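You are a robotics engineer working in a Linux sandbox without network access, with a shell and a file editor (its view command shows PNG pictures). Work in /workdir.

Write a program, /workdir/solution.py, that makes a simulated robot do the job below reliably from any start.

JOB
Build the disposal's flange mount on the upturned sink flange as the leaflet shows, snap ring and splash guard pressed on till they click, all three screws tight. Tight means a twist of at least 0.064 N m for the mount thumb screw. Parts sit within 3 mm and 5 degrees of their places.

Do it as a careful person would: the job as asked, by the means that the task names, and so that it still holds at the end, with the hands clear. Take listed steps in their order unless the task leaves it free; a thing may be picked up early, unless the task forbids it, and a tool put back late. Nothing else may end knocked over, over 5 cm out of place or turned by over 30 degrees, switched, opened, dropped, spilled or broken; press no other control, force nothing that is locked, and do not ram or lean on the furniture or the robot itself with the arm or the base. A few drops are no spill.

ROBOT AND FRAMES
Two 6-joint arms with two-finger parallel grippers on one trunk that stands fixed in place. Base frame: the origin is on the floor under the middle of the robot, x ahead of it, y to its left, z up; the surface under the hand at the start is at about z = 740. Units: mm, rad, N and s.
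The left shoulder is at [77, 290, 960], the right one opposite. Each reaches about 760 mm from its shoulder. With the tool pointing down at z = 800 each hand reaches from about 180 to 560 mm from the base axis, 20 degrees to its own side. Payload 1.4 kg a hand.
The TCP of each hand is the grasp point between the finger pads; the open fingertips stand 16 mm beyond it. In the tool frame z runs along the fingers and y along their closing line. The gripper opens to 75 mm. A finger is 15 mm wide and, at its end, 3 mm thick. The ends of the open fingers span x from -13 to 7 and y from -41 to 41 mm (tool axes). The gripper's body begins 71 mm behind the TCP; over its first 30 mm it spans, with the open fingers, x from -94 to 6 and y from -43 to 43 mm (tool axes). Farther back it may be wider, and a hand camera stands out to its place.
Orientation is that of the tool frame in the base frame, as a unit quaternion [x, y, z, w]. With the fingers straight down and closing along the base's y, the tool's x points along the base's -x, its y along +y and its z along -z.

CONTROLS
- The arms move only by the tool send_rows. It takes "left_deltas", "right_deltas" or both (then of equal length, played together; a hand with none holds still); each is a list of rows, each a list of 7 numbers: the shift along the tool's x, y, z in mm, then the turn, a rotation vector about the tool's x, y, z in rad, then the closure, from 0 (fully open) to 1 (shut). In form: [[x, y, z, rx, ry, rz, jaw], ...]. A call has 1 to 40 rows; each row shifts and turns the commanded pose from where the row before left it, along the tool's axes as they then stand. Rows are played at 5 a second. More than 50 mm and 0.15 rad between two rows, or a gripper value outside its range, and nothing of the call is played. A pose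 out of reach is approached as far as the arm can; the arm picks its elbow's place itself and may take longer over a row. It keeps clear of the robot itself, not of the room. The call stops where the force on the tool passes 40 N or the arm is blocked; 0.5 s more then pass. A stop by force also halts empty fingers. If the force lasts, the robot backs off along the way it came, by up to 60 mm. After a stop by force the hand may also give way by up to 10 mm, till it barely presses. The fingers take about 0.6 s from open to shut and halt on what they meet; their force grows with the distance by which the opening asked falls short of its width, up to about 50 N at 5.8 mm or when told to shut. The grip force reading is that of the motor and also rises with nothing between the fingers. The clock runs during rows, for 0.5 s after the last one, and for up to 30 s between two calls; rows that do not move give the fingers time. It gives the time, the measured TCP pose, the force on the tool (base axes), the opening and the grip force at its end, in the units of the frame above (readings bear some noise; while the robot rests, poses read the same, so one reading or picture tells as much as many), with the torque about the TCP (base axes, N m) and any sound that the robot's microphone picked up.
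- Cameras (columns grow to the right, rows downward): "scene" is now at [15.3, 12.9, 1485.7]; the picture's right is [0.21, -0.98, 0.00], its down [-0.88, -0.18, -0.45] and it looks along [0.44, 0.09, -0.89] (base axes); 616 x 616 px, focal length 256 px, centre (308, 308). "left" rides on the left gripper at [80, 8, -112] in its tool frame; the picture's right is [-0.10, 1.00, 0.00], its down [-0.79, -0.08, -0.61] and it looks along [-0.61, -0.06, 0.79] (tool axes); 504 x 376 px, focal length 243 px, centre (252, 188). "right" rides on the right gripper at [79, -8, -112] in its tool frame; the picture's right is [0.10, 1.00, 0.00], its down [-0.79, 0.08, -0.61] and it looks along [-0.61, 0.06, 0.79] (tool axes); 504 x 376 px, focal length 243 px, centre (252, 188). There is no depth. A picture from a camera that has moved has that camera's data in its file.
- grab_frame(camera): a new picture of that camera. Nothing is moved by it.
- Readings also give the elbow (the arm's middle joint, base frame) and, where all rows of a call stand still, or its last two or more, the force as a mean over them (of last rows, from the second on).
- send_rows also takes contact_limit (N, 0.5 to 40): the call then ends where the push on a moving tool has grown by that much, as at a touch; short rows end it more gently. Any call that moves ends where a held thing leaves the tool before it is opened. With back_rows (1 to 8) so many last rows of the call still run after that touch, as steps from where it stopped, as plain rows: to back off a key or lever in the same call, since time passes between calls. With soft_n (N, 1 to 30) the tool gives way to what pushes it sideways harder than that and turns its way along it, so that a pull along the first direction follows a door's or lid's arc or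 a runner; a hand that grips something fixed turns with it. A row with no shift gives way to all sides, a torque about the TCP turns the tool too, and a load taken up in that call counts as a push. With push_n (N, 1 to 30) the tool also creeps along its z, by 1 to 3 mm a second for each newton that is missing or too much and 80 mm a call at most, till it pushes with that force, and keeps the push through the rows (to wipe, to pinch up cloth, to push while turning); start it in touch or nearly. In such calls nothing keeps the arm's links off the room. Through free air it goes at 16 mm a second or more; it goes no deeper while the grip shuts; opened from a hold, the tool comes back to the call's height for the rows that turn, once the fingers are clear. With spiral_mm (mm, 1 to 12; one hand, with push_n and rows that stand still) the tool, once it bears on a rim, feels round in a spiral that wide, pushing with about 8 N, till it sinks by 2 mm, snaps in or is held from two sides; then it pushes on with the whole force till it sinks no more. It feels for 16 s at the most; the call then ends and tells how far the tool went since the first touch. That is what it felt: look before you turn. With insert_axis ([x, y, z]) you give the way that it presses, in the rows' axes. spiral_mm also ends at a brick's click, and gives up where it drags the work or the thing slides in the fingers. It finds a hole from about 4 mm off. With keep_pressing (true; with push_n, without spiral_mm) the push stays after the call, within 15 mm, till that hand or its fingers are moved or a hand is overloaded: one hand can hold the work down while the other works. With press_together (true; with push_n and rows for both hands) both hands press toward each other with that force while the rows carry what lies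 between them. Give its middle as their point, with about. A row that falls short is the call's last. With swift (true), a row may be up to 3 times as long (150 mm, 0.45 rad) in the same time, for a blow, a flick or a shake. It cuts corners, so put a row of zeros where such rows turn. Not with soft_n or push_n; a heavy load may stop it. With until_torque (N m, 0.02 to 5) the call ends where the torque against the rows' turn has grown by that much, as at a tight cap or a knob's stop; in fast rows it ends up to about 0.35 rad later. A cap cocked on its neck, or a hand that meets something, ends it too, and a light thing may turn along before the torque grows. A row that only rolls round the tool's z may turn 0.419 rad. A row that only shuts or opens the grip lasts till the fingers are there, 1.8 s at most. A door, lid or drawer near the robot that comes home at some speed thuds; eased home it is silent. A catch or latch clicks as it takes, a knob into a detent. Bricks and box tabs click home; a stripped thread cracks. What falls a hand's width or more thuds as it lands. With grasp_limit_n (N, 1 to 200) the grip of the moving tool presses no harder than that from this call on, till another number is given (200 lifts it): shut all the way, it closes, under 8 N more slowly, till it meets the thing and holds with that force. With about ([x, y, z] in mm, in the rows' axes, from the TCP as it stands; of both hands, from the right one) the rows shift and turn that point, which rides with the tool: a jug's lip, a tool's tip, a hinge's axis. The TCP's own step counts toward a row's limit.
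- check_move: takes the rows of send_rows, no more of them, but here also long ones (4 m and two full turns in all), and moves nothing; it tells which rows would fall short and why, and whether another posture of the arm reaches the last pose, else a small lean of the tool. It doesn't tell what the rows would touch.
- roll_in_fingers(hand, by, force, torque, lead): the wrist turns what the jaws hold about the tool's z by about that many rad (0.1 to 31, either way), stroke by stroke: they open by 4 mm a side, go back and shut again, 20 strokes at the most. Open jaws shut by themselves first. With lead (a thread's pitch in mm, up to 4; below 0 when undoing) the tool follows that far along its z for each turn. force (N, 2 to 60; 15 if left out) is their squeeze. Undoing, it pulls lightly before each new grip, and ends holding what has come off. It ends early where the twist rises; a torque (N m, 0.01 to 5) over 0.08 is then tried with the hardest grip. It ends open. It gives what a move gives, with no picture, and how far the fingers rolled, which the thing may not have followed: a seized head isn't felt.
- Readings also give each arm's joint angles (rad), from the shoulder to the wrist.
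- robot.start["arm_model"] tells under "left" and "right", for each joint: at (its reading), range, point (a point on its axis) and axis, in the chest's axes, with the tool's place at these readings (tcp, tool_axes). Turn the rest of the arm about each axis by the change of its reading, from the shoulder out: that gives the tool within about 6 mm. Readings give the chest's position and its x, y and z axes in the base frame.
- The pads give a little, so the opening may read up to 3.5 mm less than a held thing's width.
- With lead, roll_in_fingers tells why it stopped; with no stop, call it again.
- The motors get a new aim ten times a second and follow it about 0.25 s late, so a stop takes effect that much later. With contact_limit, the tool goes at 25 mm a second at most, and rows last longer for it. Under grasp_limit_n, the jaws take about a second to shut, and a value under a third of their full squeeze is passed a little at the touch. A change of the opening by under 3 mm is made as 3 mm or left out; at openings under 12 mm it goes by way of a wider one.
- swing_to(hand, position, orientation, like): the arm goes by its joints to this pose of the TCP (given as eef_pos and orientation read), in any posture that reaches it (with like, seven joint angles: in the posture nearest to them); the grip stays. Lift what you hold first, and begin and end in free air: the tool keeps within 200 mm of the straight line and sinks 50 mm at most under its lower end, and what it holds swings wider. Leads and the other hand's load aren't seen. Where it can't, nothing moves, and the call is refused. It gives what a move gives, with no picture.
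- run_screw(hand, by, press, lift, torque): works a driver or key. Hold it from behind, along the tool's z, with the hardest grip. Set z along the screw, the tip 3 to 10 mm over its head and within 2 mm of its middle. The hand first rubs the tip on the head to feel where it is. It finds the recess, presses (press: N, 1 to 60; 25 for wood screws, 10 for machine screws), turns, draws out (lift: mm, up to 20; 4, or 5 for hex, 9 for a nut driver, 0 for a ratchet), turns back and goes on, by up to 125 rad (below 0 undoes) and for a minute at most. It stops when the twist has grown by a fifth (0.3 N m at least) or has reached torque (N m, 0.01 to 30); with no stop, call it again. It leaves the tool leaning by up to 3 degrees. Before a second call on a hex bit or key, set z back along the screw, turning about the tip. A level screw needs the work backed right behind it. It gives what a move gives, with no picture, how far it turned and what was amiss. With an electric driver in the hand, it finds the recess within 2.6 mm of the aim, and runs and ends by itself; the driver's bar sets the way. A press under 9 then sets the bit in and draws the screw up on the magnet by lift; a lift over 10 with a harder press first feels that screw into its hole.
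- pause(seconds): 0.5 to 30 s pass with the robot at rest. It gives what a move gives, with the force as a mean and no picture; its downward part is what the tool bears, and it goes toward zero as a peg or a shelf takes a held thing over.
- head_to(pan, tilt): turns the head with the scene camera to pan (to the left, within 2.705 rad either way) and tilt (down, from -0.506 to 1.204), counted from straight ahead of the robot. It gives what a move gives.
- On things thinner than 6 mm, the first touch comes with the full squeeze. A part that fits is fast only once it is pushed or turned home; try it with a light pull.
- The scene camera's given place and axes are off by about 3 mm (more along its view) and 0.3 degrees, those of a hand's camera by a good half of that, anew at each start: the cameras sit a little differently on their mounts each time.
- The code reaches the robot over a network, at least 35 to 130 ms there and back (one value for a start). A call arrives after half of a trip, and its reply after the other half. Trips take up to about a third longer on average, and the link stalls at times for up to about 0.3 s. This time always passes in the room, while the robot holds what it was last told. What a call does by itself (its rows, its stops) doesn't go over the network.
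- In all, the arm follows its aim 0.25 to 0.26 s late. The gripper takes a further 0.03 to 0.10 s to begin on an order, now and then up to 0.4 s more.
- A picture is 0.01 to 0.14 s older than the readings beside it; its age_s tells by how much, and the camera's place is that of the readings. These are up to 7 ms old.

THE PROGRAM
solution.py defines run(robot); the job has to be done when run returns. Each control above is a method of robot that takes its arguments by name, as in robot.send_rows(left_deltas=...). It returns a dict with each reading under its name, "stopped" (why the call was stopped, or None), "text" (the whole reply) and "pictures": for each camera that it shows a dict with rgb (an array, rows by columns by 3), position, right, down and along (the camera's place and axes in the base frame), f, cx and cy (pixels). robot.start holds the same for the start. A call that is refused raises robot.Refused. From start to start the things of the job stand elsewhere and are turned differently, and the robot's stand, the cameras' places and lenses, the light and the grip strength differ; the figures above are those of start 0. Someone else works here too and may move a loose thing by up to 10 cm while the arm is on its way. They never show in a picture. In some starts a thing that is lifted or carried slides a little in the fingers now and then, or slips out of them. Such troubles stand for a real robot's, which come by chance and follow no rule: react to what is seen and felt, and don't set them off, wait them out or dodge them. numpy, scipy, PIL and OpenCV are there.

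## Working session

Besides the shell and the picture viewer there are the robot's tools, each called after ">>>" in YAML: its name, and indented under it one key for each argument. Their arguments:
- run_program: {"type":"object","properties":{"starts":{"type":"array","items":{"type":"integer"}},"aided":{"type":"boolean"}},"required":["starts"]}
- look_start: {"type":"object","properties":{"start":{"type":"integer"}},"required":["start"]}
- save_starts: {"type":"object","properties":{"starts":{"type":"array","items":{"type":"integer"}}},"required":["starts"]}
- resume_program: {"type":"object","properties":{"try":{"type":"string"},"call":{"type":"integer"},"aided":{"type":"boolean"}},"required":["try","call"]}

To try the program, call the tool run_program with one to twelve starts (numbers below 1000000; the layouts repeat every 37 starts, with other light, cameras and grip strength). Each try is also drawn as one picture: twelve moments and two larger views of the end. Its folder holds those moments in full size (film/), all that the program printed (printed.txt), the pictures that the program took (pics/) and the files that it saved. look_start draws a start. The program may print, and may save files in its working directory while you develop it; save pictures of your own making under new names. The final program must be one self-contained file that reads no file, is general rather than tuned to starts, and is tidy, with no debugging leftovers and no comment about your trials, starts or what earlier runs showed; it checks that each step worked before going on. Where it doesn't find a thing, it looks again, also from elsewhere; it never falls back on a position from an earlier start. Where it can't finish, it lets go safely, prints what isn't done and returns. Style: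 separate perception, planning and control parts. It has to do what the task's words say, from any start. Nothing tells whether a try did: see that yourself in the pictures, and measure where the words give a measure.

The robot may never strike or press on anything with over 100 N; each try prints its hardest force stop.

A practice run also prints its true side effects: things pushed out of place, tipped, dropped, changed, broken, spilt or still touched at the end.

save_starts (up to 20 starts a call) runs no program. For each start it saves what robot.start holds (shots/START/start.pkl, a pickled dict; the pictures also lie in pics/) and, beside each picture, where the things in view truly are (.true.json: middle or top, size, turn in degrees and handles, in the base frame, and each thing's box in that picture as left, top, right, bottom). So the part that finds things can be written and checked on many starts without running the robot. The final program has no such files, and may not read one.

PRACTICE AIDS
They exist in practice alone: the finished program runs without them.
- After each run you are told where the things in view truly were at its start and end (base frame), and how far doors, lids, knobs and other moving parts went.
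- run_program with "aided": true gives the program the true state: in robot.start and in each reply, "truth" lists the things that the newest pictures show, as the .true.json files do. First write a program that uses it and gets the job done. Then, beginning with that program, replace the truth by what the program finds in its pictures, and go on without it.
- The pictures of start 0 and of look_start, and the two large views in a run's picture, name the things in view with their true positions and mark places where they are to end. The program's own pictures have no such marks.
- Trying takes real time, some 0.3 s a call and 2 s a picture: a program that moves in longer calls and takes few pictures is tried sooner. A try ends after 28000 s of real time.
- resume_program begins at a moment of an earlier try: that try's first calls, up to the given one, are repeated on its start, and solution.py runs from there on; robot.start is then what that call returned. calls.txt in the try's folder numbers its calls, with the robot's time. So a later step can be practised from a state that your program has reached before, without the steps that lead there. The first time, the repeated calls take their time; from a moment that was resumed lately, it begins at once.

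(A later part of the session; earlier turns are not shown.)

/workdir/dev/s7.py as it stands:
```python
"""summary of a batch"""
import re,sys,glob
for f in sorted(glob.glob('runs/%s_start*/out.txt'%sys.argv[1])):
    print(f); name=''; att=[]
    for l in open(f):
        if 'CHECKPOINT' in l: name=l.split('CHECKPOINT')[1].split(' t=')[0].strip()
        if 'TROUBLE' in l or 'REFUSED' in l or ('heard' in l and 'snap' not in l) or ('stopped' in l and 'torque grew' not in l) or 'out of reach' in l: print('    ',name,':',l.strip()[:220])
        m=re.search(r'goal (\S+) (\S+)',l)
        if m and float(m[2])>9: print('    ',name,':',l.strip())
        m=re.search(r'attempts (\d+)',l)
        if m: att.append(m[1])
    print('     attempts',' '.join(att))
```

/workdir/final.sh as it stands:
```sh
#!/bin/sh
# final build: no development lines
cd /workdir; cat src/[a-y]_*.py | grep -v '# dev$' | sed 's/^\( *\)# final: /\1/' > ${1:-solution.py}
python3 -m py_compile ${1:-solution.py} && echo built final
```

>>> run_program:
  starts: [145,143,142,109,116,146,110,106,21,29,35,36]
  aided: true

```text
start 145: the program ran to its end; ended at 494 s after 362 calls; force stops 0; side effects: none; picture: runs/056_start145/film.png
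truly, at the start (base frame, mm): upturned sink flange middle [456.0, 28.0, 777.0], turned -94.0 degrees; fiber gasket middle [324.0, 248.0, 760.0], turned 105.0 degrees; backup ring middle [530.0, 296.0, 750.0], turned -95.0 degrees; mounting ring middle [518.0, -190.0, 752.0], turned -92.0 degrees; snap ring middle [323.0, -177.0, 757.0], turned 17.0 degrees; mount thumb screw middle [300.0, -296.0, 773.0], turned -92.0 degrees; mount thumb screw middle [350.0, -298.0, 773.0], turned -92.0 degrees; mount thumb screw middle [400.0, -300.0, 773.0], turned -92.0 degrees; splash guard middle [465.0, -301.0, 754.0], turned -92.0 degrees; mounting ring tray middle [428.0, -226.0, 751.0], turned -92.0 degrees; backup ring tray middle [455.0, 302.0, 746.0], turned -95.0 degrees
truly, at the end (base frame, mm): upturned sink flange middle [423.0, 50.0, 777.0], turned -89.0 degrees; fiber gasket middle [423.0, 41.0, 782.0], turned -89.0 degrees; backup ring middle [423.0, 50.0, 783.0], turned -154.0 degrees; mounting ring middle [419.0, 56.0, 788.0], turned 31.0 degrees; snap ring middle [423.0, 49.0, 804.0], turned -88.0 degrees; mount thumb screw middle [300.0, -296.0, 773.0], turned -92.0 degrees; mount thumb screw middle [350.0, -298.0, 773.0], turned -92.0 degrees; mount thumb screw middle [400.0, -300.0, 773.0], turned -92.0 degrees; splash guard middle [465.0, -301.0, 754.0], turned -92.0 degrees; backup ring tray middle [455.0, 302.0, 746.0], turned -95.0 degrees; mounting ring tray middle [428.0, -226.0, 751.0], turned -92.0 degrees

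start 143: the program ran to its end; ended at 515 s after 378 calls; force stops 0; side effects: none; picture: runs/056_start143/film.png
truly, at the start (base frame, mm): upturned sink flange middle [460.0, 30.0, 777.0], turned -90.0 degrees; fiber gasket middle [318.0, 390.0, 760.0], turned 49.0 degrees; backup ring middle [517.0, 316.0, 750.0], turned -93.0 degrees; mounting ring middle [510.0, -208.0, 752.0], turned -89.0 degrees; snap ring middle [262.0, -119.0, 754.0], turned -36.0 degrees; mount thumb screw middle [298.0, -327.0, 773.0], turned -89.0 degrees; mount thumb screw middle [348.0, -326.0, 773.0], turned -89.0 degrees; mount thumb screw middle [398.0, -325.0, 773.0], turned -89.0 degrees; splash guard middle [463.0, -322.0, 754.0], turned -89.0 degrees; mounting ring tray middle [422.0, -250.0, 751.0], turned -89.0 degrees; backup ring tray middle [442.0, 320.0, 746.0], turned -93.0 degrees; flange mount leaflet middle [761.0, -209.0, 873.0], turned -75.0 degrees
truly, at the end (base frame, mm): upturned sink flange middle [428.0, 59.0, 777.0], turned -92.0 degrees; fiber gasket middle [427.0, 50.0, 782.0], turned -93.0 degrees; backup ring middle [427.0, 58.0, 783.0], turned -80.0 degrees; mounting ring middle [434.0, 59.0, 788.0], turned -93.0 degrees; snap ring middle [428.0, 58.0, 804.0], turned -92.0 degrees; mount thumb screw middle [298.0, -327.0, 773.0], turned -89.0 degrees; mount thumb screw middle [348.0, -326.0, 773.0], turned -89.0 degrees; mount thumb screw middle [398.0, -325.0, 773.0], turned -89.0 degrees; splash guard middle [463.0, -322.0, 754.0], turned -89.0 degrees; mounting ring tray middle [422.0, -250.0, 751.0], turned -89.0 degrees; backup ring tray middle [442.0, 320.0, 746.0], turned -93.0 degrees

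start 142: the program ran to its end; ended at 498 s after 357 calls; force stops 0; side effects: none; picture: runs/056_start142/film.png
truly, at the start (base frame, mm): upturned sink flange middle [465.0, 90.0, 777.0], turned 100.0 degrees; fiber gasket middle [329.0, 430.0, 759.0], turned 24.0 degrees; backup ring middle [513.0, 349.0, 750.0], turned -91.0 degrees; mounting ring middle [516.0, -153.0, 752.0], turned -17.0 degrees; snap ring middle [269.0, -140.0, 758.0], turned 171.0 degrees; mount thumb screw middle [303.0, -303.0, 773.0], turned -85.0 degrees; mount thumb screw middle [353.0, -299.0, 773.0], turned -85.0 degrees; mount thumb screw middle [403.0, -294.0, 773.0], turned -85.0 degrees; splash guard middle [467.0, -287.0, 754.0], turned -85.0 degrees; mounting ring tray middle [421.0, -218.0, 751.0], turned -85.0 degrees; backup ring tray middle [438.0, 350.0, 746.0], turned -91.0 degrees
truly, at the end (base frame, mm): upturned sink flange middle [431.0, 67.0, 777.0], turned 101.0 degrees; fiber gasket middle [429.0, 75.0, 782.0], turned 101.0 degrees; backup ring middle [431.0, 67.0, 783.0], turned -124.0 degrees; mounting ring middle [434.0, 74.0, 788.0], turned -19.0 degrees; snap ring middle [431.0, 68.0, 804.0], turned 103.0 degrees; mount thumb screw middle [303.0, -303.0, 773.0], turned -85.0 degrees; mount thumb screw middle [353.0, -299.0, 773.0], turned -85.0 degrees; mount thumb screw middle [403.0, -294.0, 773.0], turned -85.0 degrees; splash guard middle [467.0, -287.0, 754.0], turned -85.0 degrees; backup ring tray middle [438.0, 350.0, 746.0], turned -91.0 degrees; mounting ring tray middle [421.0, -218.0, 751.0], turned -85.0 degrees

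start 109: the program ran to its end; ended at 382 s after 281 calls; force stops 0; side effects: none; picture: runs/056_start109/film.png
truly, at the start (base frame, mm): upturned sink flange middle [369.0, 78.0, 777.0], turned -72.0 degrees; fiber gasket middle [351.0, 440.0, 759.0], turned 122.0 degrees; backup ring middle [518.0, 316.0, 750.0], turned -4.0 degrees; mounting ring middle [525.0, -161.0, 752.0], turned -91.0 degrees; snap ring middle [341.0, -171.0, 758.0], turned 5.0 degrees; mount thumb screw middle [310.0, -273.0, 773.0], turned -91.0 degrees; mount thumb screw middle [360.0, -274.0, 773.0], turned -91.0 degrees; mount thumb screw middle [410.0, -274.0, 773.0], turned -91.0 degrees; splash guard middle [475.0, -273.0, 754.0], turned -91.0 degrees; mounting ring tray middle [436.0, -200.0, 751.0], turned -91.0 degrees; backup ring tray middle [466.0, 359.0, 746.0], turned -92.0 degrees
truly, at the end (base frame, mm): upturned sink flange middle [369.0, 78.0, 777.0], turned -72.0 degrees; fiber gasket middle [371.0, 70.0, 782.0], turned -72.0 degrees; backup ring middle [369.0, 77.0, 783.0], turned -60.0 degrees; mounting ring middle [375.0, 80.0, 788.0], turned -72.0 degrees; snap ring middle [370.0, 77.0, 804.0], turned -72.0 degrees; mount thumb screw middle [310.0, -273.0, 773.0], turned -91.0 degrees; mount thumb screw middle [360.0, -274.0, 773.0], turned -91.0 degrees; splash guard middle [475.0, -273.0, 754.0], turned -91.0 degrees; backup ring tray middle [466.0, 359.0, 746.0], turned -92.0 degrees; mounting ring tray middle [436.0, -200.0, 751.0], turned -91.0 degrees

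start 116: the program ran to its end; ended at 596 s after 439 calls; force stops 0; side effects: none; picture: runs/056_start116/film.png
truly, at the start (base frame, mm): upturned sink flange middle [489.0, -24.0, 777.0], turned -83.0 degrees; fiber gasket middle [387.0, 193.0, 759.0], turned -73.0 degrees; backup ring middle [585.0, 311.0, 750.0], turned 108.0 degrees; mounting ring middle [578.0, -277.0, 752.0], turned -95.0 degrees; snap ring middle [332.0, -276.0, 759.0], turned 143.0 degrees; mount thumb screw middle [356.0, -373.0, 773.0], turned -95.0 degrees; mount thumb screw middle [405.0, -377.0, 773.0], turned -95.0 degrees; mount thumb screw middle [455.0, -381.0, 773.0], turned -95.0 degrees; splash guard middle [520.0, -385.0, 754.0], turned -95.0 degrees; mounting ring tray middle [487.0, -309.0, 751.0], turned -95.0 degrees; backup ring tray middle [528.0, 267.0, 746.0], turned -85.0 degrees
truly, at the end (base frame, mm): upturned sink flange middle [412.0, -51.0, 777.0], turned -82.0 degrees; fiber gasket middle [413.0, -60.0, 782.0], turned -81.0 degrees; backup ring middle [411.0, -52.0, 783.0], turned 56.0 degrees; mounting ring middle [418.0, -51.0, 788.0], turned -82.0 degrees; snap ring middle [412.0, -52.0, 804.0], turned -83.0 degrees; mount thumb screw middle [356.0, -373.0, 773.0], turned -95.0 degrees; mount thumb screw middle [405.0, -377.0, 773.0], turned -95.0 degrees; mount thumb screw middle [455.0, -381.0, 773.0], turned -95.0 degrees; splash guard middle [520.0, -385.0, 754.0], turned -95.0 degrees; mounting ring tray middle [487.0, -309.0, 751.0], turned -95.0 degrees; backup ring tray middle [528.0, 267.0, 746.0], turned -85.0 degrees

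start 146: the program ran to its end; ended at 410 s after 298 calls; force stops 0; side effects: none; picture: runs/056_start146/film.png
truly, at the start (base frame, mm): upturned sink flange middle [369.0, 77.0, 777.0], turned -72.0 degrees; fiber gasket middle [351.0, 439.0, 759.0], turned 122.0 degrees; backup ring middle [519.0, 316.0, 750.0], turned -4.0 degrees; mounting ring middle [525.0, -161.0, 752.0], turned -91.0 degrees; snap ring middle [341.0, -171.0, 758.0], turned 5.0 degrees; mount thumb screw middle [310.0, -273.0, 773.0], turned -91.0 degrees; mount thumb screw middle [360.0, -274.0, 773.0], turned -91.0 degrees; mount thumb screw middle [410.0, -274.0, 773.0], turned -91.0 degrees; splash guard middle [475.0, -273.0, 754.0], turned -91.0 degrees; mounting ring tray middle [436.0, -200.0, 751.0], turned -91.0 degrees; flange mount leaflet middle [760.0, -173.0, 873.0], turned -92.0 degrees; backup ring tray middle [466.0, 359.0, 746.0], turned -92.0 degrees
truly, at the end (base frame, mm): upturned sink flange middle [369.0, 77.0, 777.0], turned -72.0 degrees; fiber gasket middle [372.0, 69.0, 782.0], turned -71.0 degrees; backup ring middle [370.0, 77.0, 783.0], turned -31.0 degrees; mounting ring middle [376.0, 80.0, 788.0], turned -72.0 degrees; snap ring middle [370.0, 77.0, 804.0], turned -71.0 degrees; mount thumb screw middle [310.0, -273.0, 773.0], turned -91.0 degrees; mount thumb screw middle [360.0, -274.0, 773.0], turned -91.0 degrees; mount thumb screw middle [410.0, -274.0, 773.0], turned -91.0 degrees; splash guard middle [475.0, -273.0, 754.0], turned -91.0 degrees; backup ring tray middle [466.0, 359.0, 746.0], turned -92.0 degrees; mounting ring tray middle [436.0, -200.0, 751.0], turned -91.0 degrees

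start 110: the program ran to its end; ended at 454 s after 332 calls; force stops 0; side effects: none; picture: runs/056_start110/film.png
truly, at the start (base frame, mm): upturned sink flange middle [384.0, 33.0, 777.0], turned 166.0 degrees; fiber gasket middle [273.0, 306.0, 760.0], turned 3.0 degrees; backup ring middle [486.0, 317.0, 750.0], turned -85.0 degrees; mounting ring middle [475.0, -257.0, 752.0], turned -97.0 degrees; snap ring middle [273.0, -260.0, 756.0], turned 156.0 degrees; mount thumb screw middle [299.0, -352.0, 773.0], turned -97.0 degrees; mount thumb screw middle [349.0, -358.0, 773.0], turned -97.0 degrees; splash guard middle [414.0, -363.0, 754.0], turned -97.0 degrees; mounting ring tray middle [383.0, -286.0, 751.0], turned -97.0 degrees; flange mount leaflet middle [723.0, -205.0, 873.0], turned -81.0 degrees; backup ring tray middle [411.0, 311.0, 746.0], turned -85.0 degrees
truly, at the end (base frame, mm): upturned sink flange middle [384.0, 33.0, 777.0], turned 166.0 degrees; fiber gasket middle [376.0, 34.0, 782.0], turned 167.0 degrees; backup ring middle [384.0, 32.0, 783.0], turned -84.0 degrees; mounting ring middle [391.0, 35.0, 788.0], turned -74.0 degrees; snap ring middle [383.0, 33.0, 804.0], turned 166.0 degrees; mount thumb screw middle [250.0, -347.0, 773.0], turned -97.0 degrees; mount thumb screw middle [299.0, -352.0, 773.0], turned -97.0 degrees; mount thumb screw middle [349.0, -358.0, 773.0], turned -97.0 degrees; splash guard middle [414.0, -363.0, 754.0], turned -97.0 degrees; mounting ring tray middle [383.0, -286.0, 751.0], turned -97.0 degrees; backup ring tray middle [411.0, 311.0, 746.0], turned -85.0 degrees

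start 106: the program ran to its end; ended at 516 s after 362 calls; force stops 0; side effects: none; picture: runs/056_start106/film.png
truly, at the start (base frame, mm): upturned sink flange middle [460.0, 30.0, 777.0], turned -90.0 degrees; fiber gasket middle [318.0, 391.0, 760.0], turned 49.0 degrees; backup ring middle [517.0, 317.0, 750.0], turned -92.0 degrees; mounting ring middle [510.0, -208.0, 752.0], turned -89.0 degrees; snap ring middle [262.0, -119.0, 754.0], turned -36.0 degrees; mount thumb screw middle [298.0, -326.0, 773.0], turned -89.0 degrees; mount thumb screw middle [348.0, -326.0, 773.0], turned -89.0 degrees; mount thumb screw middle [398.0, -325.0, 773.0], turned -89.0 degrees; splash guard middle [463.0, -322.0, 754.0], turned -89.0 degrees; mounting ring tray middle [422.0, -249.0, 751.0], turned -89.0 degrees; backup ring tray middle [442.0, 320.0, 746.0], turned -92.0 degrees
truly, at the end (base frame, mm): upturned sink flange middle [426.0, 62.0, 777.0], turned -92.0 degrees; fiber gasket middle [426.0, 54.0, 782.0], turned -93.0 degrees; backup ring middle [427.0, 62.0, 783.0], turned -126.0 degrees; mounting ring middle [434.0, 63.0, 788.0], turned -92.0 degrees; snap ring middle [426.0, 61.0, 804.0], turned -92.0 degrees; mount thumb screw middle [298.0, -326.0, 773.0], turned -89.0 degrees; mount thumb screw middle [348.0, -326.0, 773.0], turned -89.0 degrees; mount thumb screw middle [398.0, -325.0, 773.0], turned -89.0 degrees; splash guard middle [463.0, -322.0, 754.0], turned -89.0 degrees; mounting ring tray middle [422.0, -249.0, 751.0], turned -89.0 degrees; backup ring tray middle [442.0, 320.0, 746.0], turned -92.0 degrees

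start 21: the program ran to its end; ended at 501 s after 356 calls; force stops 0; side effects: none; picture: runs/056_start21/film.png
truly, at the start (base frame, mm): upturned sink flange middle [408.0, 28.0, 777.0], turned -163.0 degrees; fiber gasket middle [319.0, 379.0, 760.0], turned -141.0 degrees; backup ring middle [517.0, 299.0, 750.0], turned 0.0 degrees; mounting ring middle [488.0, -216.0, 752.0], turned -160.0 degrees; snap ring middle [305.0, -244.0, 757.0], turned 169.0 degrees; mount thumb screw middle [291.0, -355.0, 773.0], turned -88.0 degrees; mount thumb screw middle [341.0, -353.0, 773.0], turned -88.0 degrees; mount thumb screw middle [390.0, -351.0, 773.0], turned -88.0 degrees; splash guard middle [455.0, -347.0, 754.0], turned -88.0 degrees; mounting ring tray middle [413.0, -275.0, 751.0], turned -88.0 degrees; backup ring tray middle [455.0, 310.0, 746.0], turned -89.0 degrees
truly, at the end (base frame, mm): upturned sink flange middle [408.0, 28.0, 777.0], turned -163.0 degrees; fiber gasket middle [399.0, 25.0, 782.0], turned -163.0 degrees; backup ring middle [408.0, 27.0, 783.0], turned 32.0 degrees; mounting ring middle [410.0, 21.0, 788.0], turned -163.0 degrees; snap ring middle [407.0, 27.0, 804.0], turned -163.0 degrees; mount thumb screw middle [291.0, -355.0, 773.0], turned -88.0 degrees; mount thumb screw middle [341.0, -353.0, 773.0], turned -88.0 degrees; mount thumb screw middle [390.0, -351.0, 773.0], turned -88.0 degrees; splash guard middle [455.0, -347.0, 754.0], turned -88.0 degrees; mounting ring tray middle [413.0, -275.0, 751.0], turned -88.0 degrees; backup ring tray middle [455.0, 310.0, 746.0], turned -89.0 degrees

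start 29: the program ran to its end; ended at 428 s after 304 calls; force stops 0; side effects: none; picture: runs/056_start29/film.png
truly, at the start (base frame, mm): upturned sink flange middle [317.0, 77.0, 777.0], turned 81.0 degrees; fiber gasket middle [294.0, 376.0, 760.0], turned 123.0 degrees; backup ring middle [464.0, 344.0, 750.0], turned -94.0 degrees; mounting ring middle [469.0, -166.0, 752.0], turned -91.0 degrees; snap ring middle [232.0, -185.0, 759.0], turned -97.0 degrees; mount thumb screw middle [254.0, -277.0, 773.0], turned -91.0 degrees; mount thumb screw middle [304.0, -278.0, 773.0], turned -91.0 degrees; mount thumb screw middle [354.0, -279.0, 773.0], turned -91.0 degrees; splash guard middle [419.0, -278.0, 754.0], turned -91.0 degrees; mounting ring tray middle [380.0, -205.0, 751.0], turned -91.0 degrees; backup ring tray middle [389.0, 349.0, 746.0], turned -94.0 degrees
truly, at the end (base frame, mm): upturned sink flange middle [317.0, 77.0, 777.0], turned 81.0 degrees; fiber gasket middle [318.0, 85.0, 782.0], turned 81.0 degrees; backup ring middle [317.0, 76.0, 783.0], turned -43.0 degrees; mounting ring middle [321.0, 82.0, 788.0], turned -39.0 degrees; snap ring middle [318.0, 78.0, 804.0], turned 81.0 degrees; mount thumb screw middle [254.0, -277.0, 773.0], turned -91.0 degrees; mount thumb screw middle [304.0, -278.0, 773.0], turned -91.0 degrees; mount thumb screw middle [354.0, -279.0, 773.0], turned -91.0 degrees; splash guard middle [419.0, -278.0, 754.0], turned -91.0 degrees; backup ring tray middle [389.0, 349.0, 746.0], turned -94.0 degrees; mounting ring tray middle [380.0, -205.0, 751.0], turned -91.0 degrees

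start 35: the program ran to its end; ended at 403 s after 284 calls; force stops 0; side effects: none; picture: runs/056_start35/film.png
truly, at the start (base frame, mm): upturned sink flange middle [369.0, 77.0, 777.0], turned -72.0 degrees; fiber gasket middle [351.0, 439.0, 759.0], turned 122.0 degrees; backup ring middle [519.0, 316.0, 750.0], turned -4.0 degrees; mounting ring middle [525.0, -161.0, 752.0], turned -91.0 degrees; snap ring middle [341.0, -171.0, 758.0], turned 5.0 degrees; mount thumb screw middle [310.0, -273.0, 773.0], turned -91.0 degrees; mount thumb screw middle [360.0, -274.0, 773.0], turned -91.0 degrees; mount thumb screw middle [410.0, -274.0, 773.0], turned -91.0 degrees; splash guard middle [475.0, -273.0, 754.0], turned -91.0 degrees; mounting ring tray middle [436.0, -200.0, 751.0], turned -91.0 degrees; backup ring tray middle [466.0, 359.0, 746.0], turned -92.0 degrees
truly, at the end (base frame, mm): upturned sink flange middle [369.0, 77.0, 777.0], turned -72.0 degrees; fiber gasket middle [372.0, 69.0, 782.0], turned -72.0 degrees; backup ring middle [369.0, 77.0, 783.0], turned -76.0 degrees; mounting ring middle [376.0, 79.0, 788.0], turned -72.0 degrees; snap ring middle [370.0, 77.0, 804.0], turned -72.0 degrees; mount thumb screw middle [310.0, -273.0, 773.0], turned -91.0 degrees; mount thumb screw middle [360.0, -274.0, 773.0], turned -91.0 degrees; splash guard middle [475.0, -273.0, 754.0], turned -91.0 degrees; backup ring tray middle [466.0, 359.0, 746.0], turned -92.0 degrees; mounting ring tray middle [436.0, -200.0, 751.0], turned -91.0 degrees

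start 36: the program ran to its end; ended at 490 s after 353 calls; force stops 0; side effects: none; picture: runs/056_start36/film.png
truly, at the start (base frame, mm): upturned sink flange middle [384.0, 33.0, 777.0], turned 166.0 degrees; fiber gasket middle [273.0, 306.0, 760.0], turned 3.0 degrees; backup ring middle [486.0, 317.0, 750.0], turned -85.0 degrees; mounting ring middle [475.0, -256.0, 752.0], turned -97.0 degrees; snap ring middle [273.0, -260.0, 756.0], turned 156.0 degrees; mount thumb screw middle [250.0, -347.0, 773.0], turned -97.0 degrees; mount thumb screw middle [300.0, -352.0, 773.0], turned -97.0 degrees; mount thumb screw middle [349.0, -358.0, 773.0], turned -97.0 degrees; splash guard middle [414.0, -363.0, 754.0], turned -97.0 degrees; backup ring tray middle [411.0, 311.0, 746.0], turned -85.0 degrees; mounting ring tray middle [383.0, -286.0, 751.0], turned -97.0 degrees
truly, at the end (base frame, mm): upturned sink flange middle [384.0, 33.0, 777.0], turned 166.0 degrees; fiber gasket middle [376.0, 34.0, 782.0], turned 166.0 degrees; backup ring middle [384.0, 32.0, 783.0], turned -70.0 degrees; mounting ring middle [391.0, 35.0, 788.0], turned -75.0 degrees; snap ring middle [383.0, 33.0, 804.0], turned 166.0 degrees; mount thumb screw middle [250.0, -347.0, 773.0], turned -97.0 degrees; mount thumb screw middle [300.0, -352.0, 773.0], turned -97.0 degrees; mount thumb screw middle [349.0, -358.0, 773.0], turned -97.0 degrees; splash guard middle [414.0, -363.0, 754.0], turned -97.0 degrees; mounting ring tray middle [383.0, -286.0, 751.0], turned -97.0 degrees; backup ring tray middle [411.0, 311.0, 746.0], turned -85.0 degrees
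```

```bash
cd /workdir && python3 dev/s12.py 056; python3 dev/s7.py 056 | cut -c1-260 | head -60
```

```text
fiber gasket flat 5 troubled 0 yaw {0: 4, 1: 1}
fiber gasket edge 7 troubled 0 yaw {-1: 2, 0: 3, 1: 2}
snap ring flat 10 troubled 0 yaw {0: 8, 1: 2}
snap ring edge 2 troubled 0 yaw {-1: 1, 2: 1}
    056_start116 337 12.9 [ 0.   0.6 -4.2  0.6 -4.6 -0.6] [ 0.2  0.8  0.2 -0.6 -0.1 -0.7] -1 0.0 []
    056_start142 297 12.9 [-0.5 -0.1  0.  -0.1 -0.1 -0.1] [-0.4 -0.1  0.1 -0.3  0.  -0. ] 2 0.0 []
runs/056_start106/out.txt
     put on the fiber gasket : 74 TROUBLE the sink flange is no longer where it was bring_board
     attempts 1 1 1 1
runs/056_start109/out.txt
     attempts 1 1 1 1
runs/056_start110/out.txt
     attempts 1 1 1 1
runs/056_start116/out.txt
     attempts 1 1 1 2
runs/056_start142/out.txt
     attempts 1 1 1 1
runs/056_start143/out.txt
     look round with the right hand : 53 TROUBLE the sink flange did not keep still learn_arm
     attempts 1 1 1 1
runs/056_start145/out.txt
     attempts 1 1 1 1
runs/056_start146/out.txt
     attempts 1 1 1 1
runs/056_start21/out.txt
     put on the backup ring : 130 TROUBLE the backup ring is no longer where it was pick
     attempts 1 1 1 2
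runs/056_start29/out.txt
     attempts 1 1 1 1
runs/056_start35/out.txt
     attempts 1 1 1 1
runs/056_start36/out.txt
     attempts 1 1 1 1
```

```bash
cd /workdir && ./final.sh && cp solution.py dev/final_057.py && awk 'length>120' solution.py | wc -l; python3 -m pyflakes solution.py 2>&1 | head; grep -n -i -E "LOG|SHOW|KEEP|truth|# dev|open\(" solution.py | head; wc -l solution.py; cat dev/judge.py; sed -n 1,40p solution.py
```

```text
built final
0
python3.13: No module named pyflakes
109:    A picture shows the thing if it bears out more than the share of its edges that is given as proof.
110:    Bleed tells by how many pixels blur moves an edge of colour toward its darker side, per log of the contrast.
388:    def shows(self, pixels):
398:        seen = self.shows(self.project(points))
413:        out = along[:, ::-1] * [1, -1] / (np.linalg.norm(along, axis=1, keepdims=True) + 1e-12)
414:        return rows, pixels, out * np.where((out * outside).sum(1, keepdims=True) < 0, -1, 1)
434:        distance -= bleed * np.log(flanks[:, 0] / flanks[:, 1])
527:        seen, index = view.shows(at), np.clip(at, 0, view.size - 1).astype(int)
682:    """For each degree by which the guard may be turned from its pose, how well its eight slits show there."""
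744:        """The things that a hand has to keep clear of when it takes the part at this pose."""
2244 solution.py
"""judge the end truth lines pasted in a file"""
import re,sys,math
def wrap(a,p): return (a+p/2)%p-p/2
for l in open(sys.argv[1]):
    if not l.strip(): continue
    tag,l=l.split(':',1); T={}
    for n,x,y,z,w in re.findall(r'([a-z ]+) middle \[(\S+), (\S+), (\S+)\], turned (\S+) degrees',l): T.setdefault(n.strip(),[]).append(tuple(map(float,(x,y,z,w))))
    f=T['upturned sink flange'][0]; o=[]
    for n,off,z,p in (('fiber gasket',(8,0),782,360),('backup ring',(0,0),783,0),('mounting ring',(0,6.5),788,120),('snap ring',(1,0),804,360),('splash guard',(0,0),817,45)):
        t=T[n][0]; a=math.radians(t[3]); cx=t[0]-off[0]*math.cos(a)+off[1]*math.sin(a); cy=t[1]-off[0]*math.sin(a)-off[1]*math.cos(a)
        o.append((n[:6],round(math.hypot(cx-f[0],cy-f[1]),1),t[2]-z,wrap(t[3]-f[3],p) if p else 0))
    print(tag,o,[(round(math.hypot(t[0]-f[0],t[1]-f[1])-56.7,1),t[2]-807) for t in T['mount thumb screw']])
"""Builds the disposal's flange mount on the upturned sink flange.

Units are mm, rad and N. A pose is a 4 x 4 matrix. The parts of this file:
geometry, perception, planning, control, and the job itself.
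"""
import itertools
import math
from collections import Counter
from dataclasses import dataclass
from typing import Optional, Sequence

import cv2
import numpy as np
from scipy.spatial.transform import Rotation

# ======================================================================
# Geometry
# ======================================================================

TABLE = 740.0
CHEST_FRONT, CHEST_TOP = 158.0, 878.0
UP = np.array([0.0, 0.0, 1.0])
DEG = math.pi / 180


def rotation(vector):
    return cv2.Rodrigues(np.array(vector, float))[0]


def rotation_vector(matrix):
    return Rotation.from_matrix(matrix[:3, :3]).as_rotvec()


def pose(matrix=np.eye(3), place=(0, 0, 0)):
    result = np.eye(4)
    result[:3, :3], result[:3, 3] = matrix[:3, :3], place
    return result


def shift(x, y, z):
```

>>> run_program:
  starts: [200,201,202,203,204,205,206,207,208,209,210,211]

```text
start 200: the program ran to its end; ended at 1588 s after 917 calls; force stops 0; side effects: none; picture: runs/057_start200/film.png
truly, at the start (base frame, mm): upturned sink flange middle [423.0, 87.0, 777.0], turned 92.0 degrees; fiber gasket middle [316.0, 293.0, 760.0], turned -36.0 degrees; backup ring middle [523.0, 362.0, 750.0], turned -89.0 degrees; mounting ring middle [512.0, -152.0, 752.0], turned -39.0 degrees; snap ring middle [280.0, -186.0, 758.0], turned 78.0 degrees; mount thumb screw middle [305.0, -280.0, 773.0], turned -95.0 degrees; mount thumb screw middle [355.0, -285.0, 773.0], turned -95.0 degrees; mount thumb screw middle [405.0, -290.0, 773.0], turned -95.0 degrees; splash guard middle [470.0, -294.0, 754.0], turned -95.0 degrees; mounting ring tray middle [437.0, -218.0, 751.0], turned -95.0 degrees; flange mount leaflet middle [746.0, -158.0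, 873.0], turned -89.0 degrees; backup ring tray middle [448.0, 360.0, 746.0], turned -89.0 degrees
truly, at the end (base frame, mm): upturned sink flange middle [423.0, 87.0, 777.0], turned 92.0 degrees; fiber gasket middle [423.0, 94.0, 782.0], turned 91.0 degrees; backup ring middle [424.0, 88.0, 783.0], turned -139.0 degrees; mounting ring middle [417.0, 88.0, 788.0], turned 91.0 degrees; snap ring middle [423.0, 88.0, 804.0], turned 91.0 degrees; mount thumb screw middle [452.0, 39.0, 807.0], turned 168.0 degrees; mount thumb screw middle [451.0, 138.0, 807.0], turned -122.0 degrees; mount thumb screw middle [366.0, 88.0, 807.0], turned -3.0 degrees; splash guard middle [423.0, 87.0, 817.0], turned -179.0 degrees; backup ring tray middle [448.0, 360.0, 746.0], turned -89.0 degrees; mounting ring tray middle [437.0, -218.0, 751.0], turned -95.0 degrees

start 201: the program ran to its end; ended at 1488 s after 916 calls; force stops 0; side effects: none; picture: runs/057_start201/film.png
truly, at the start (base frame, mm): upturned sink flange middle [340.0, -23.0, 777.0], turned -170.0 degrees; fiber gasket middle [291.0, 198.0, 760.0], turned 67.0 degrees; backup ring middle [492.0, 268.0, 750.0], turned -85.0 degrees; mounting ring middle [465.0, -268.0, 752.0], turned -87.0 degrees; snap ring middle [220.0, -261.0, 759.0], turned 26.0 degrees; mount thumb screw middle [257.0, -394.0, 773.0], turned -87.0 degrees; mount thumb screw middle [307.0, -391.0, 773.0], turned -87.0 degrees; mount thumb screw middle [357.0, -389.0, 773.0], turned -87.0 degrees; splash guard middle [421.0, -384.0, 754.0], turned -87.0 degrees; mounting ring tray middle [378.0, -313.0, 751.0], turned -87.0 degrees; backup ring tray middle [417.0, 262.0, 746.0], turned -85.0 degrees
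truly, at the end (base frame, mm): upturned sink flange middle [340.0, -23.0, 777.0], turned -170.0 degrees; fiber gasket middle [331.0, -25.0, 782.0], turned -170.0 degrees; backup ring middle [340.0, -23.0, 783.0], turned -88.0 degrees; mounting ring middle [346.0, -19.0, 788.0], turned -50.0 degrees; snap ring middle [339.0, -23.0, 804.0], turned -170.0 degrees; mount thumb screw middle [350.0, -79.0, 807.0], turned -43.0 degrees; mount thumb screw middle [287.0, -3.0, 807.0], turned 77.0 degrees; mount thumb screw middle [384.0, 14.0, 807.0], turned -17.0 degrees; splash guard middle [340.0, -23.0, 817.0], turned 145.0 degrees; mounting ring tray middle [378.0, -313.0, 751.0], turned -87.0 degrees; backup ring tray middle [417.0, 262.0, 746.0], turned -85.0 degrees; flange mount leaflet middle [726.0, -264.0, 873.0], turned -94.0 degrees

start 202: the program ran to its end; ended at 1623 s after 974 calls; force stops 0; side effects: none; picture: runs/057_start202/film.png
truly, at the start (base frame, mm): upturned sink flange middle [432.0, 2.0, 777.0], turned -84.0 degrees; fiber gasket middle [298.0, 297.0, 760.0], turned 144.0 degrees; backup ring middle [485.0, 312.0, 750.0], turned -16.0 degrees; mounting ring middle [511.0, -235.0, 752.0], turned -85.0 degrees; snap ring middle [333.0, -190.0, 759.0], turned 174.0 degrees; mount thumb screw middle [308.0, -367.0, 773.0], turned -85.0 degrees; mount thumb screw middle [358.0, -363.0, 773.0], turned -85.0 degrees; mount thumb screw middle [407.0, -359.0, 773.0], turned -85.0 degrees; splash guard middle [472.0, -352.0, 754.0], turned -85.0 degrees; mounting ring tray middle [426.0, -282.0, 751.0], turned -85.0 degrees; backup ring tray middle [411.0, 268.0, 746.0], turned -91.0 degrees
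truly, at the end (base frame, mm): upturned sink flange middle [393.0, -13.0, 777.0], turned -83.0 degrees; fiber gasket middle [394.0, -22.0, 782.0], turned -83.0 degrees; backup ring middle [393.0, -13.0, 783.0], turned -27.0 degrees; mounting ring middle [390.0, -19.0, 788.0], turned 156.0 degrees; snap ring middle [393.0, -14.0, 804.0], turned -84.0 degrees; mount thumb screw middle [359.0, 33.0, 807.0], turned -170.0 degrees; mount thumb screw middle [449.0, -7.0, 807.0], turned -19.0 degrees; mount thumb screw middle [370.0, -65.0, 807.0], turned -107.0 degrees; splash guard middle [393.0, -13.0, 817.0], turned 98.0 degrees; mounting ring tray middle [426.0, -282.0, 751.0], turned -85.0 degrees; backup ring tray middle [411.0, 268.0, 746.0], turned -91.0 degrees

start 203: the program ran to its end; ended at 1605 s after 934 calls; force stops 0; side effects: none; picture: runs/057_start203/film.png
truly, at the start (base frame, mm): upturned sink flange middle [361.0, 96.0, 777.0], turned -100.0 degrees; fiber gasket middle [265.0, 358.0, 760.0], turned -164.0 degrees; backup ring middle [476.0, 364.0, 750.0], turned -73.0 degrees; mounting ring middle [475.0, -171.0, 752.0], turned -93.0 degrees; snap ring middle [319.0, -107.0, 759.0], turned 15.0 degrees; mount thumb screw middle [255.0, -275.0, 773.0], turned -93.0 degrees; mount thumb screw middle [305.0, -278.0, 773.0], turned -93.0 degrees; mount thumb screw middle [355.0, -280.0, 773.0], turned -93.0 degrees; splash guard middle [420.0, -282.0, 754.0], turned -93.0 degrees; mounting ring tray middle [384.0, -207.0, 751.0], turned -93.0 degrees; backup ring tray middle [394.0, 359.0, 746.0], turned -90.0 degrees
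truly, at the end (base frame, mm): upturned sink flange middle [361.0, 96.0, 777.0], turned -100.0 degrees; fiber gasket middle [361.0, 87.0, 782.0], turned -100.0 degrees; backup ring middle [362.0, 96.0, 783.0], turned 135.0 degrees; mounting ring middle [358.0, 90.0, 788.0], turned 139.0 degrees; snap ring middle [361.0, 95.0, 804.0], turned -99.0 degrees; mount thumb screw middle [418.0, 85.0, 807.0], turned 124.0 degrees; mount thumb screw middle [343.0, 149.0, 807.0], turned -133.0 degrees; mount thumb screw middle [325.0, 52.0, 807.0], turned 18.0 degrees; splash guard middle [361.0, 96.0, 817.0], turned -9.0 degrees; backup ring tray middle [394.0, 359.0, 746.0], turned -90.0 degrees; mounting ring tray middle [384.0, -207.0, 751.0], turned -93.0 degrees

start 204: the program ran to its end; ended at 1487 s after 916 calls; force stops 0; side effects: none; picture: runs/057_start204/film.png
truly, at the start (base frame, mm): upturned sink flange middle [473.0, -34.0, 777.0], turned 83.0 degrees; fiber gasket middle [408.0, 210.0, 760.0], turned 39.0 degrees; backup ring middle [586.0, 263.0, 750.0], turned -89.0 degrees; mounting ring middle [536.0, -263.0, 752.0], turned -178.0 degrees; snap ring middle [327.0, -255.0, 759.0], turned -84.0 degrees; mount thumb screw middle [342.0, -376.0, 773.0], turned -96.0 degrees; mount thumb screw middle [391.0, -381.0, 773.0], turned -96.0 degrees; mount thumb screw middle [441.0, -387.0, 773.0], turned -96.0 degrees; splash guard middle [506.0, -392.0, 754.0], turned -96.0 degrees; mounting ring tray middle [474.0, -315.0, 751.0], turned -96.0 degrees; backup ring tray middle [511.0, 262.0, 746.0], turned -89.0 degrees
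truly, at the end (base frame, mm): upturned sink flange middle [428.0, -55.0, 777.0], turned 86.0 degrees; fiber gasket middle [429.0, -47.0, 782.0], turned 85.0 degrees; backup ring middle [429.0, -54.0, 783.0], turned -138.0 degrees; mounting ring middle [421.0, -54.0, 788.0], turned 86.0 degrees; snap ring middle [428.0, -54.0, 804.0], turned 84.0 degrees; mount thumb screw middle [460.0, -7.0, 807.0], turned 4.0 degrees; mount thumb screw middle [371.0, -50.0, 807.0], turned -176.0 degrees; mount thumb screw middle [453.0, -105.0, 807.0], turned -20.0 degrees; splash guard middle [428.0, -55.0, 817.0], turned -5.0 degrees; mounting ring tray middle [474.0, -315.0, 751.0], turned -96.0 degrees; backup ring tray middle [511.0, 262.0, 746.0], turned -89.0 degrees

start 205: the program ran to its end; ended at 1461 s after 876 calls; force stops 0; side effects: none; picture: runs/057_start205/film.png
truly, at the start (base frame, mm): upturned sink flange middle [387.0, 75.0, 777.0], turned -6.0 degrees; fiber gasket middle [295.0, 429.0, 759.0], turned -77.0 degrees; backup ring middle [505.0, 353.0, 750.0], turned -97.0 degrees; mounting ring middle [495.0, -142.0, 752.0], turned -57.0 degrees; snap ring middle [345.0, -164.0, 758.0], turned 77.0 degrees; mount thumb screw middle [313.0, -272.0, 773.0], turned -93.0 degrees; mount thumb screw middle [363.0, -274.0, 773.0], turned -93.0 degrees; mount thumb screw middle [412.0, -276.0, 773.0], turned -93.0 degrees; splash guard middle [478.0, -277.0, 754.0], turned -93.0 degrees; mounting ring tray middle [441.0, -203.0, 751.0], turned -93.0 degrees; backup ring tray middle [430.0, 362.0, 746.0], turned -97.0 degrees
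truly, at the end (base frame, mm): upturned sink flange middle [387.0, 76.0, 777.0], turned -6.0 degrees; fiber gasket middle [396.0, 74.0, 782.0], turned -7.0 degrees; backup ring middle [388.0, 76.0, 783.0], turned -79.0 degrees; mounting ring middle [382.0, 72.0, 788.0], turned 114.0 degrees; snap ring middle [388.0, 75.0, 804.0], turned -6.0 degrees; mount thumb screw middle [434.0, 41.0, 807.0], turned 128.0 degrees; mount thumb screw middle [394.0, 132.0, 807.0], turned -156.0 degrees; mount thumb screw middle [336.0, 52.0, 807.0], turned -23.0 degrees; splash guard middle [387.0, 76.0, 817.0], turned 174.0 degrees; backup ring tray middle [430.0, 362.0, 746.0], turned -97.0 degrees; mounting ring tray middle [441.0, -203.0, 751.0], turned -93.0 degrees

start 206: the program ran to its end; ended at 1586 s after 939 calls; force stops 0; side effects: none; picture: runs/057_start206/film.png
truly, at the start (base frame, mm): upturned sink flange middle [408.0, 28.0, 777.0], turned -163.0 degrees; fiber gasket middle [319.0, 379.0, 760.0], turned -141.0 degrees; backup ring middle [517.0, 299.0, 750.0], turned 0.0 degrees; mounting ring middle [488.0, -216.0, 752.0], turned -160.0 degrees; snap ring middle [305.0, -244.0, 757.0], turned 169.0 degrees; mount thumb screw middle [291.0, -355.0, 773.0], turned -88.0 degrees; mount thumb screw middle [341.0, -353.0, 773.0], turned -88.0 degrees; mount thumb screw middle [390.0, -351.0, 773.0], turned -88.0 degrees; splash guard middle [455.0, -347.0, 754.0], turned -88.0 degrees; mounting ring tray middle [413.0, -275.0, 751.0], turned -88.0 degrees; backup ring tray middle [455.0, 310.0, 746.0], turned -89.0 degrees
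truly, at the end (base frame, mm): upturned sink flange middle [408.0, 28.0, 777.0], turned -163.0 degrees; fiber gasket middle [401.0, 26.0, 782.0], turned -163.0 degrees; backup ring middle [408.0, 27.0, 783.0], turned -44.0 degrees; mounting ring middle [402.0, 28.0, 788.0], turned 76.0 degrees; snap ring middle [407.0, 27.0, 804.0], turned -163.0 degrees; mount thumb screw middle [448.0, 68.0, 807.0], turned 22.0 degrees; mount thumb screw middle [353.0, 41.0, 807.0], turned -123.0 degrees; mount thumb screw middle [423.0, -28.0, 807.0], turned -12.0 degrees; splash guard middle [408.0, 28.0, 817.0], turned 108.0 degrees; mounting ring tray middle [413.0, -275.0, 751.0], turned -88.0 degrees; backup ring tray middle [455.0, 310.0, 746.0], turned -89.0 degrees

start 207: the program ran to its end; ended at 1771 s after 998 calls; force stops 0; side effects: none; picture: runs/057_start207/film.png
truly, at the start (base frame, mm): upturned sink flange middle [444.0, 77.0, 777.0], turned -5.0 degrees; fiber gasket middle [394.0, 312.0, 758.0], turned -46.0 degrees; backup ring middle [582.0, 371.0, 750.0], turned -76.0 degrees; mounting ring middle [544.0, -178.0, 752.0], turned -58.0 degrees; snap ring middle [349.0, -184.0, 759.0], turned 29.0 degrees; mount thumb screw middle [344.0, -306.0, 773.0], turned -93.0 degrees; mount thumb screw middle [394.0, -309.0, 773.0], turned -93.0 degrees; mount thumb screw middle [444.0, -312.0, 773.0], turned -93.0 degrees; splash guard middle [509.0, -314.0, 754.0], turned -93.0 degrees; mounting ring tray middle [473.0, -239.0, 751.0], turned -93.0 degrees
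truly, at the end (base frame, mm): upturned sink flange middle [400.0, 57.0, 777.0], turned -7.0 degrees; fiber gasket middle [409.0, 56.0, 782.0], turned -7.0 degrees; backup ring middle [401.0, 57.0, 783.0], turned 169.0 degrees; mounting ring middle [395.0, 54.0, 788.0], turned 114.0 degrees; snap ring middle [401.0, 57.0, 804.0], turned -6.0 degrees; mount thumb screw middle [447.0, 23.0, 807.0], turned -106.0 degrees; mount thumb screw middle [407.0, 113.0, 807.0], turned -10.0 degrees; mount thumb screw middle [349.0, 33.0, 807.0], turned 113.0 degrees; splash guard middle [400.0, 57.0, 817.0], turned -7.0 degrees; mounting ring tray middle [473.0, -239.0, 751.0], turned -93.0 degrees; backup ring tray middle [507.0, 348.0, 746.0], turned -90.0 degrees

start 208: the program ran to its end; ended at 1610 s after 930 calls; force stops 0; side effects: none; picture: runs/057_start208/film.png
truly, at the start (base frame, mm): upturned sink flange middle [421.0, 88.0, 777.0], turned -78.0 degrees; fiber gasket middle [438.0, 358.0, 760.0], turned 102.0 degrees; backup ring middle [595.0, 334.0, 750.0], turned 4.0 degrees; mounting ring middle [571.0, -142.0, 752.0], turned -88.0 degrees; snap ring middle [340.0, -125.0, 759.0], turned 38.0 degrees; mount thumb screw middle [361.0, -263.0, 773.0], turned -88.0 degrees; mount thumb screw middle [411.0, -262.0, 773.0], turned -88.0 degrees; mount thumb screw middle [461.0, -260.0, 773.0], turned -88.0 degrees; splash guard middle [526.0, -256.0, 754.0], turned -88.0 degrees; mounting ring tray middle [484.0, -184.0, 751.0], turned -88.0 degrees
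truly, at the end (base frame, mm): upturned sink flange middle [422.0, 88.0, 777.0], turned -78.0 degrees; fiber gasket middle [424.0, 80.0, 782.0], turned -77.0 degrees; backup ring middle [421.0, 88.0, 783.0], turned -67.0 degrees; mounting ring middle [418.0, 93.0, 788.0], turned 42.0 degrees; snap ring middle [422.0, 87.0, 804.0], turned -78.0 degrees; mount thumb screw middle [478.0, 101.0, 807.0], turned -59.0 degrees; mount thumb screw middle [405.0, 34.0, 807.0], turned -149.0 degrees; mount thumb screw middle [384.0, 131.0, 807.0], turned 121.0 degrees; splash guard middle [422.0, 88.0, 817.0], turned 13.0 degrees; backup ring tray middle [501.0, 359.0, 746.0], turned -88.0 degrees; mounting ring tray middle [484.0, -184.0, 751.0], turned -88.0 degrees

start 209: the program ran to its end; ended at 1726 s after 995 calls; force stops 0; side effects: none; picture: runs/057_start209/film.png
truly, at the start (base frame, mm): upturned sink flange middle [445.0, 88.0, 777.0], turned -92.0 degrees; fiber gasket middle [388.0, 319.0, 758.0], turned -144.0 degrees; backup ring middle [600.0, 371.0, 750.0], turned 177.0 degrees; mounting ring middle [600.0, -173.0, 752.0], turned -87.0 degrees; snap ring middle [457.0, -135.0, 759.0], turned -23.0 degrees; mount thumb screw middle [394.0, -300.0, 773.0], turned -87.0 degrees; mount thumb screw middle [444.0, -297.0, 773.0], turned -87.0 degrees; mount thumb screw middle [494.0, -294.0, 773.0], turned -87.0 degrees; splash guard middle [558.0, -288.0, 754.0], turned -87.0 degrees; mounting ring tray middle [514.0, -218.0, 751.0], turned -87.0 degrees
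truly, at the end (base frame, mm): upturned sink flange middle [445.0, 89.0, 777.0], turned -92.0 degrees; fiber gasket middle [446.0, 80.0, 782.0], turned -91.0 degrees; backup ring middle [446.0, 89.0, 783.0], turned 155.0 degrees; mounting ring middle [441.0, 82.0, 788.0], turned 148.0 degrees; snap ring middle [445.0, 88.0, 804.0], turned -92.0 degrees; mount thumb screw middle [418.0, 138.0, 807.0], turned -118.0 degrees; mount thumb screw middle [502.0, 86.0, 807.0], turned 143.0 degrees; mount thumb screw middle [415.0, 40.0, 807.0], turned 160.0 degrees; splash guard middle [445.0, 89.0, 817.0], turned -3.0 degrees; backup ring tray middle [520.0, 360.0, 746.0], turned -97.0 degrees; mounting ring tray middle [514.0, -218.0, 751.0], turned -87.0 degrees

start 210: the program ran to its end; ended at 1744 s after 1060 calls; force stops 0; side effects: none; picture: runs/057_start210/film.png
truly, at the start (base frame, mm): upturned sink flange middle [402.0, 94.0, 777.0], turned 103.0 degrees; fiber gasket middle [321.0, 349.0, 760.0], turned 27.0 degrees; backup ring middle [503.0, 363.0, 750.0], turned -89.0 degrees; mounting ring middle [523.0, -200.0, 752.0], turned -97.0 degrees; snap ring middle [350.0, -146.0, 759.0], turned -1.0 degrees; mount thumb screw middle [296.0, -287.0, 773.0], turned -97.0 degrees; mount thumb screw middle [346.0, -293.0, 773.0], turned -97.0 degrees; mount thumb screw middle [396.0, -299.0, 773.0], turned -97.0 degrees; splash guard middle [460.0, -306.0, 754.0], turned -97.0 degrees; mounting ring tray middle [430.0, -228.0, 751.0], turned -97.0 degrees; backup ring tray middle [428.0, 361.0, 746.0], turned -89.0 degrees
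truly, at the end (base frame, mm): upturned sink flange middle [403.0, 94.0, 777.0], turned 103.0 degrees; fiber gasket middle [402.0, 102.0, 782.0], turned 103.0 degrees; backup ring middle [403.0, 95.0, 783.0], turned -64.0 degrees; mounting ring middle [404.0, 101.0, 788.0], turned -17.0 degrees; snap ring middle [403.0, 95.0, 804.0], turned 104.0 degrees; mount thumb screw middle [441.0, 53.0, 807.0], turned 170.0 degrees; mount thumb screw middle [419.0, 149.0, 807.0], turned -110.0 degrees; mount thumb screw middle [347.0, 82.0, 807.0], turned 6.0 degrees; splash guard middle [403.0, 94.0, 817.0], turned -166.0 degrees; backup ring tray middle [428.0, 361.0, 746.0], turned -89.0 degrees; mounting ring tray middle [430.0, -228.0, 751.0], turned -97.0 degrees

start 211: the program ran to its end; ended at 1696 s after 1036 calls; force stops 0; side effects: none; picture: runs/057_start211/film.png
truly, at the start (base frame, mm): upturned sink flange middle [390.0, 103.0, 777.0], turned -95.0 degrees; fiber gasket middle [310.0, 367.0, 760.0], turned -94.0 degrees; backup ring middle [468.0, 364.0, 750.0], turned -94.0 degrees; mounting ring middle [463.0, -159.0, 752.0], turned -87.0 degrees; snap ring middle [228.0, -187.0, 759.0], turned -31.0 degrees; mount thumb screw middle [256.0, -286.0, 773.0], turned -87.0 degrees; mount thumb screw middle [306.0, -283.0, 773.0], turned -87.0 degrees; mount thumb screw middle [356.0, -280.0, 773.0], turned -87.0 degrees; splash guard middle [421.0, -274.0, 754.0], turned -87.0 degrees; mounting ring tray middle [377.0, -204.0, 751.0], turned -87.0 degrees; backup ring tray middle [394.0, 369.0, 746.0], turned -94.0 degrees
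truly, at the end (base frame, mm): upturned sink flange middle [390.0, 103.0, 777.0], turned -95.0 degrees; fiber gasket middle [390.0, 95.0, 782.0], turned -95.0 degrees; backup ring middle [390.0, 104.0, 783.0], turned 2.0 degrees; mounting ring middle [387.0, 109.0, 788.0], turned 24.0 degrees; snap ring middle [390.0, 103.0, 804.0], turned -95.0 degrees; mount thumb screw middle [446.0, 96.0, 807.0], turned 138.0 degrees; mount thumb screw middle [367.0, 155.0, 807.0], turned -101.0 degrees; mount thumb screw middle [356.0, 57.0, 807.0], turned 17.0 degrees; splash guard middle [390.0, 103.0, 817.0], turned 175.0 degrees; backup ring tray middle [394.0, 369.0, 746.0], turned -94.0 degrees; mounting ring tray middle [377.0, -204.0, 751.0], turned -87.0 degrees
```

```bash
cd /workdir && cmp solution.py dev/final_057.py && ls runs/057_start200 && for d in runs/057_start*; do echo "$d printed: $(wc -c < $d/printed.txt) $(cat $d/printed.txt | head -3)"; done; sed -n 1,6p runs/057_start200/calls.txt | cut -c1-220; grep -n until_torque runs/057_start200/calls.txt | head -5 | cut -c1-250
```

```text
calls.txt
film
film.png
pics
printed.txt
solution.py
runs/057_start200 printed: 0 
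runs/057_start201 printed: 0 
runs/057_start202 printed: 0 
runs/057_start203 printed: 0 
runs/057_start204 printed: 0 
runs/057_start205 printed: 0 
runs/057_start206 printed: 0 
runs/057_start207 printed: 0 
runs/057_start208 printed: 0 
runs/057_start209 printed: 0 
runs/057_start210 printed: 0 
runs/057_start211 printed: 0 
1 1.1 s pause
2 1.2 s grab_frame
3 3.4 s send_rows
4 4.2 s swing_to
5 5.4 s send_rows
6 7.0 s send_rows
```

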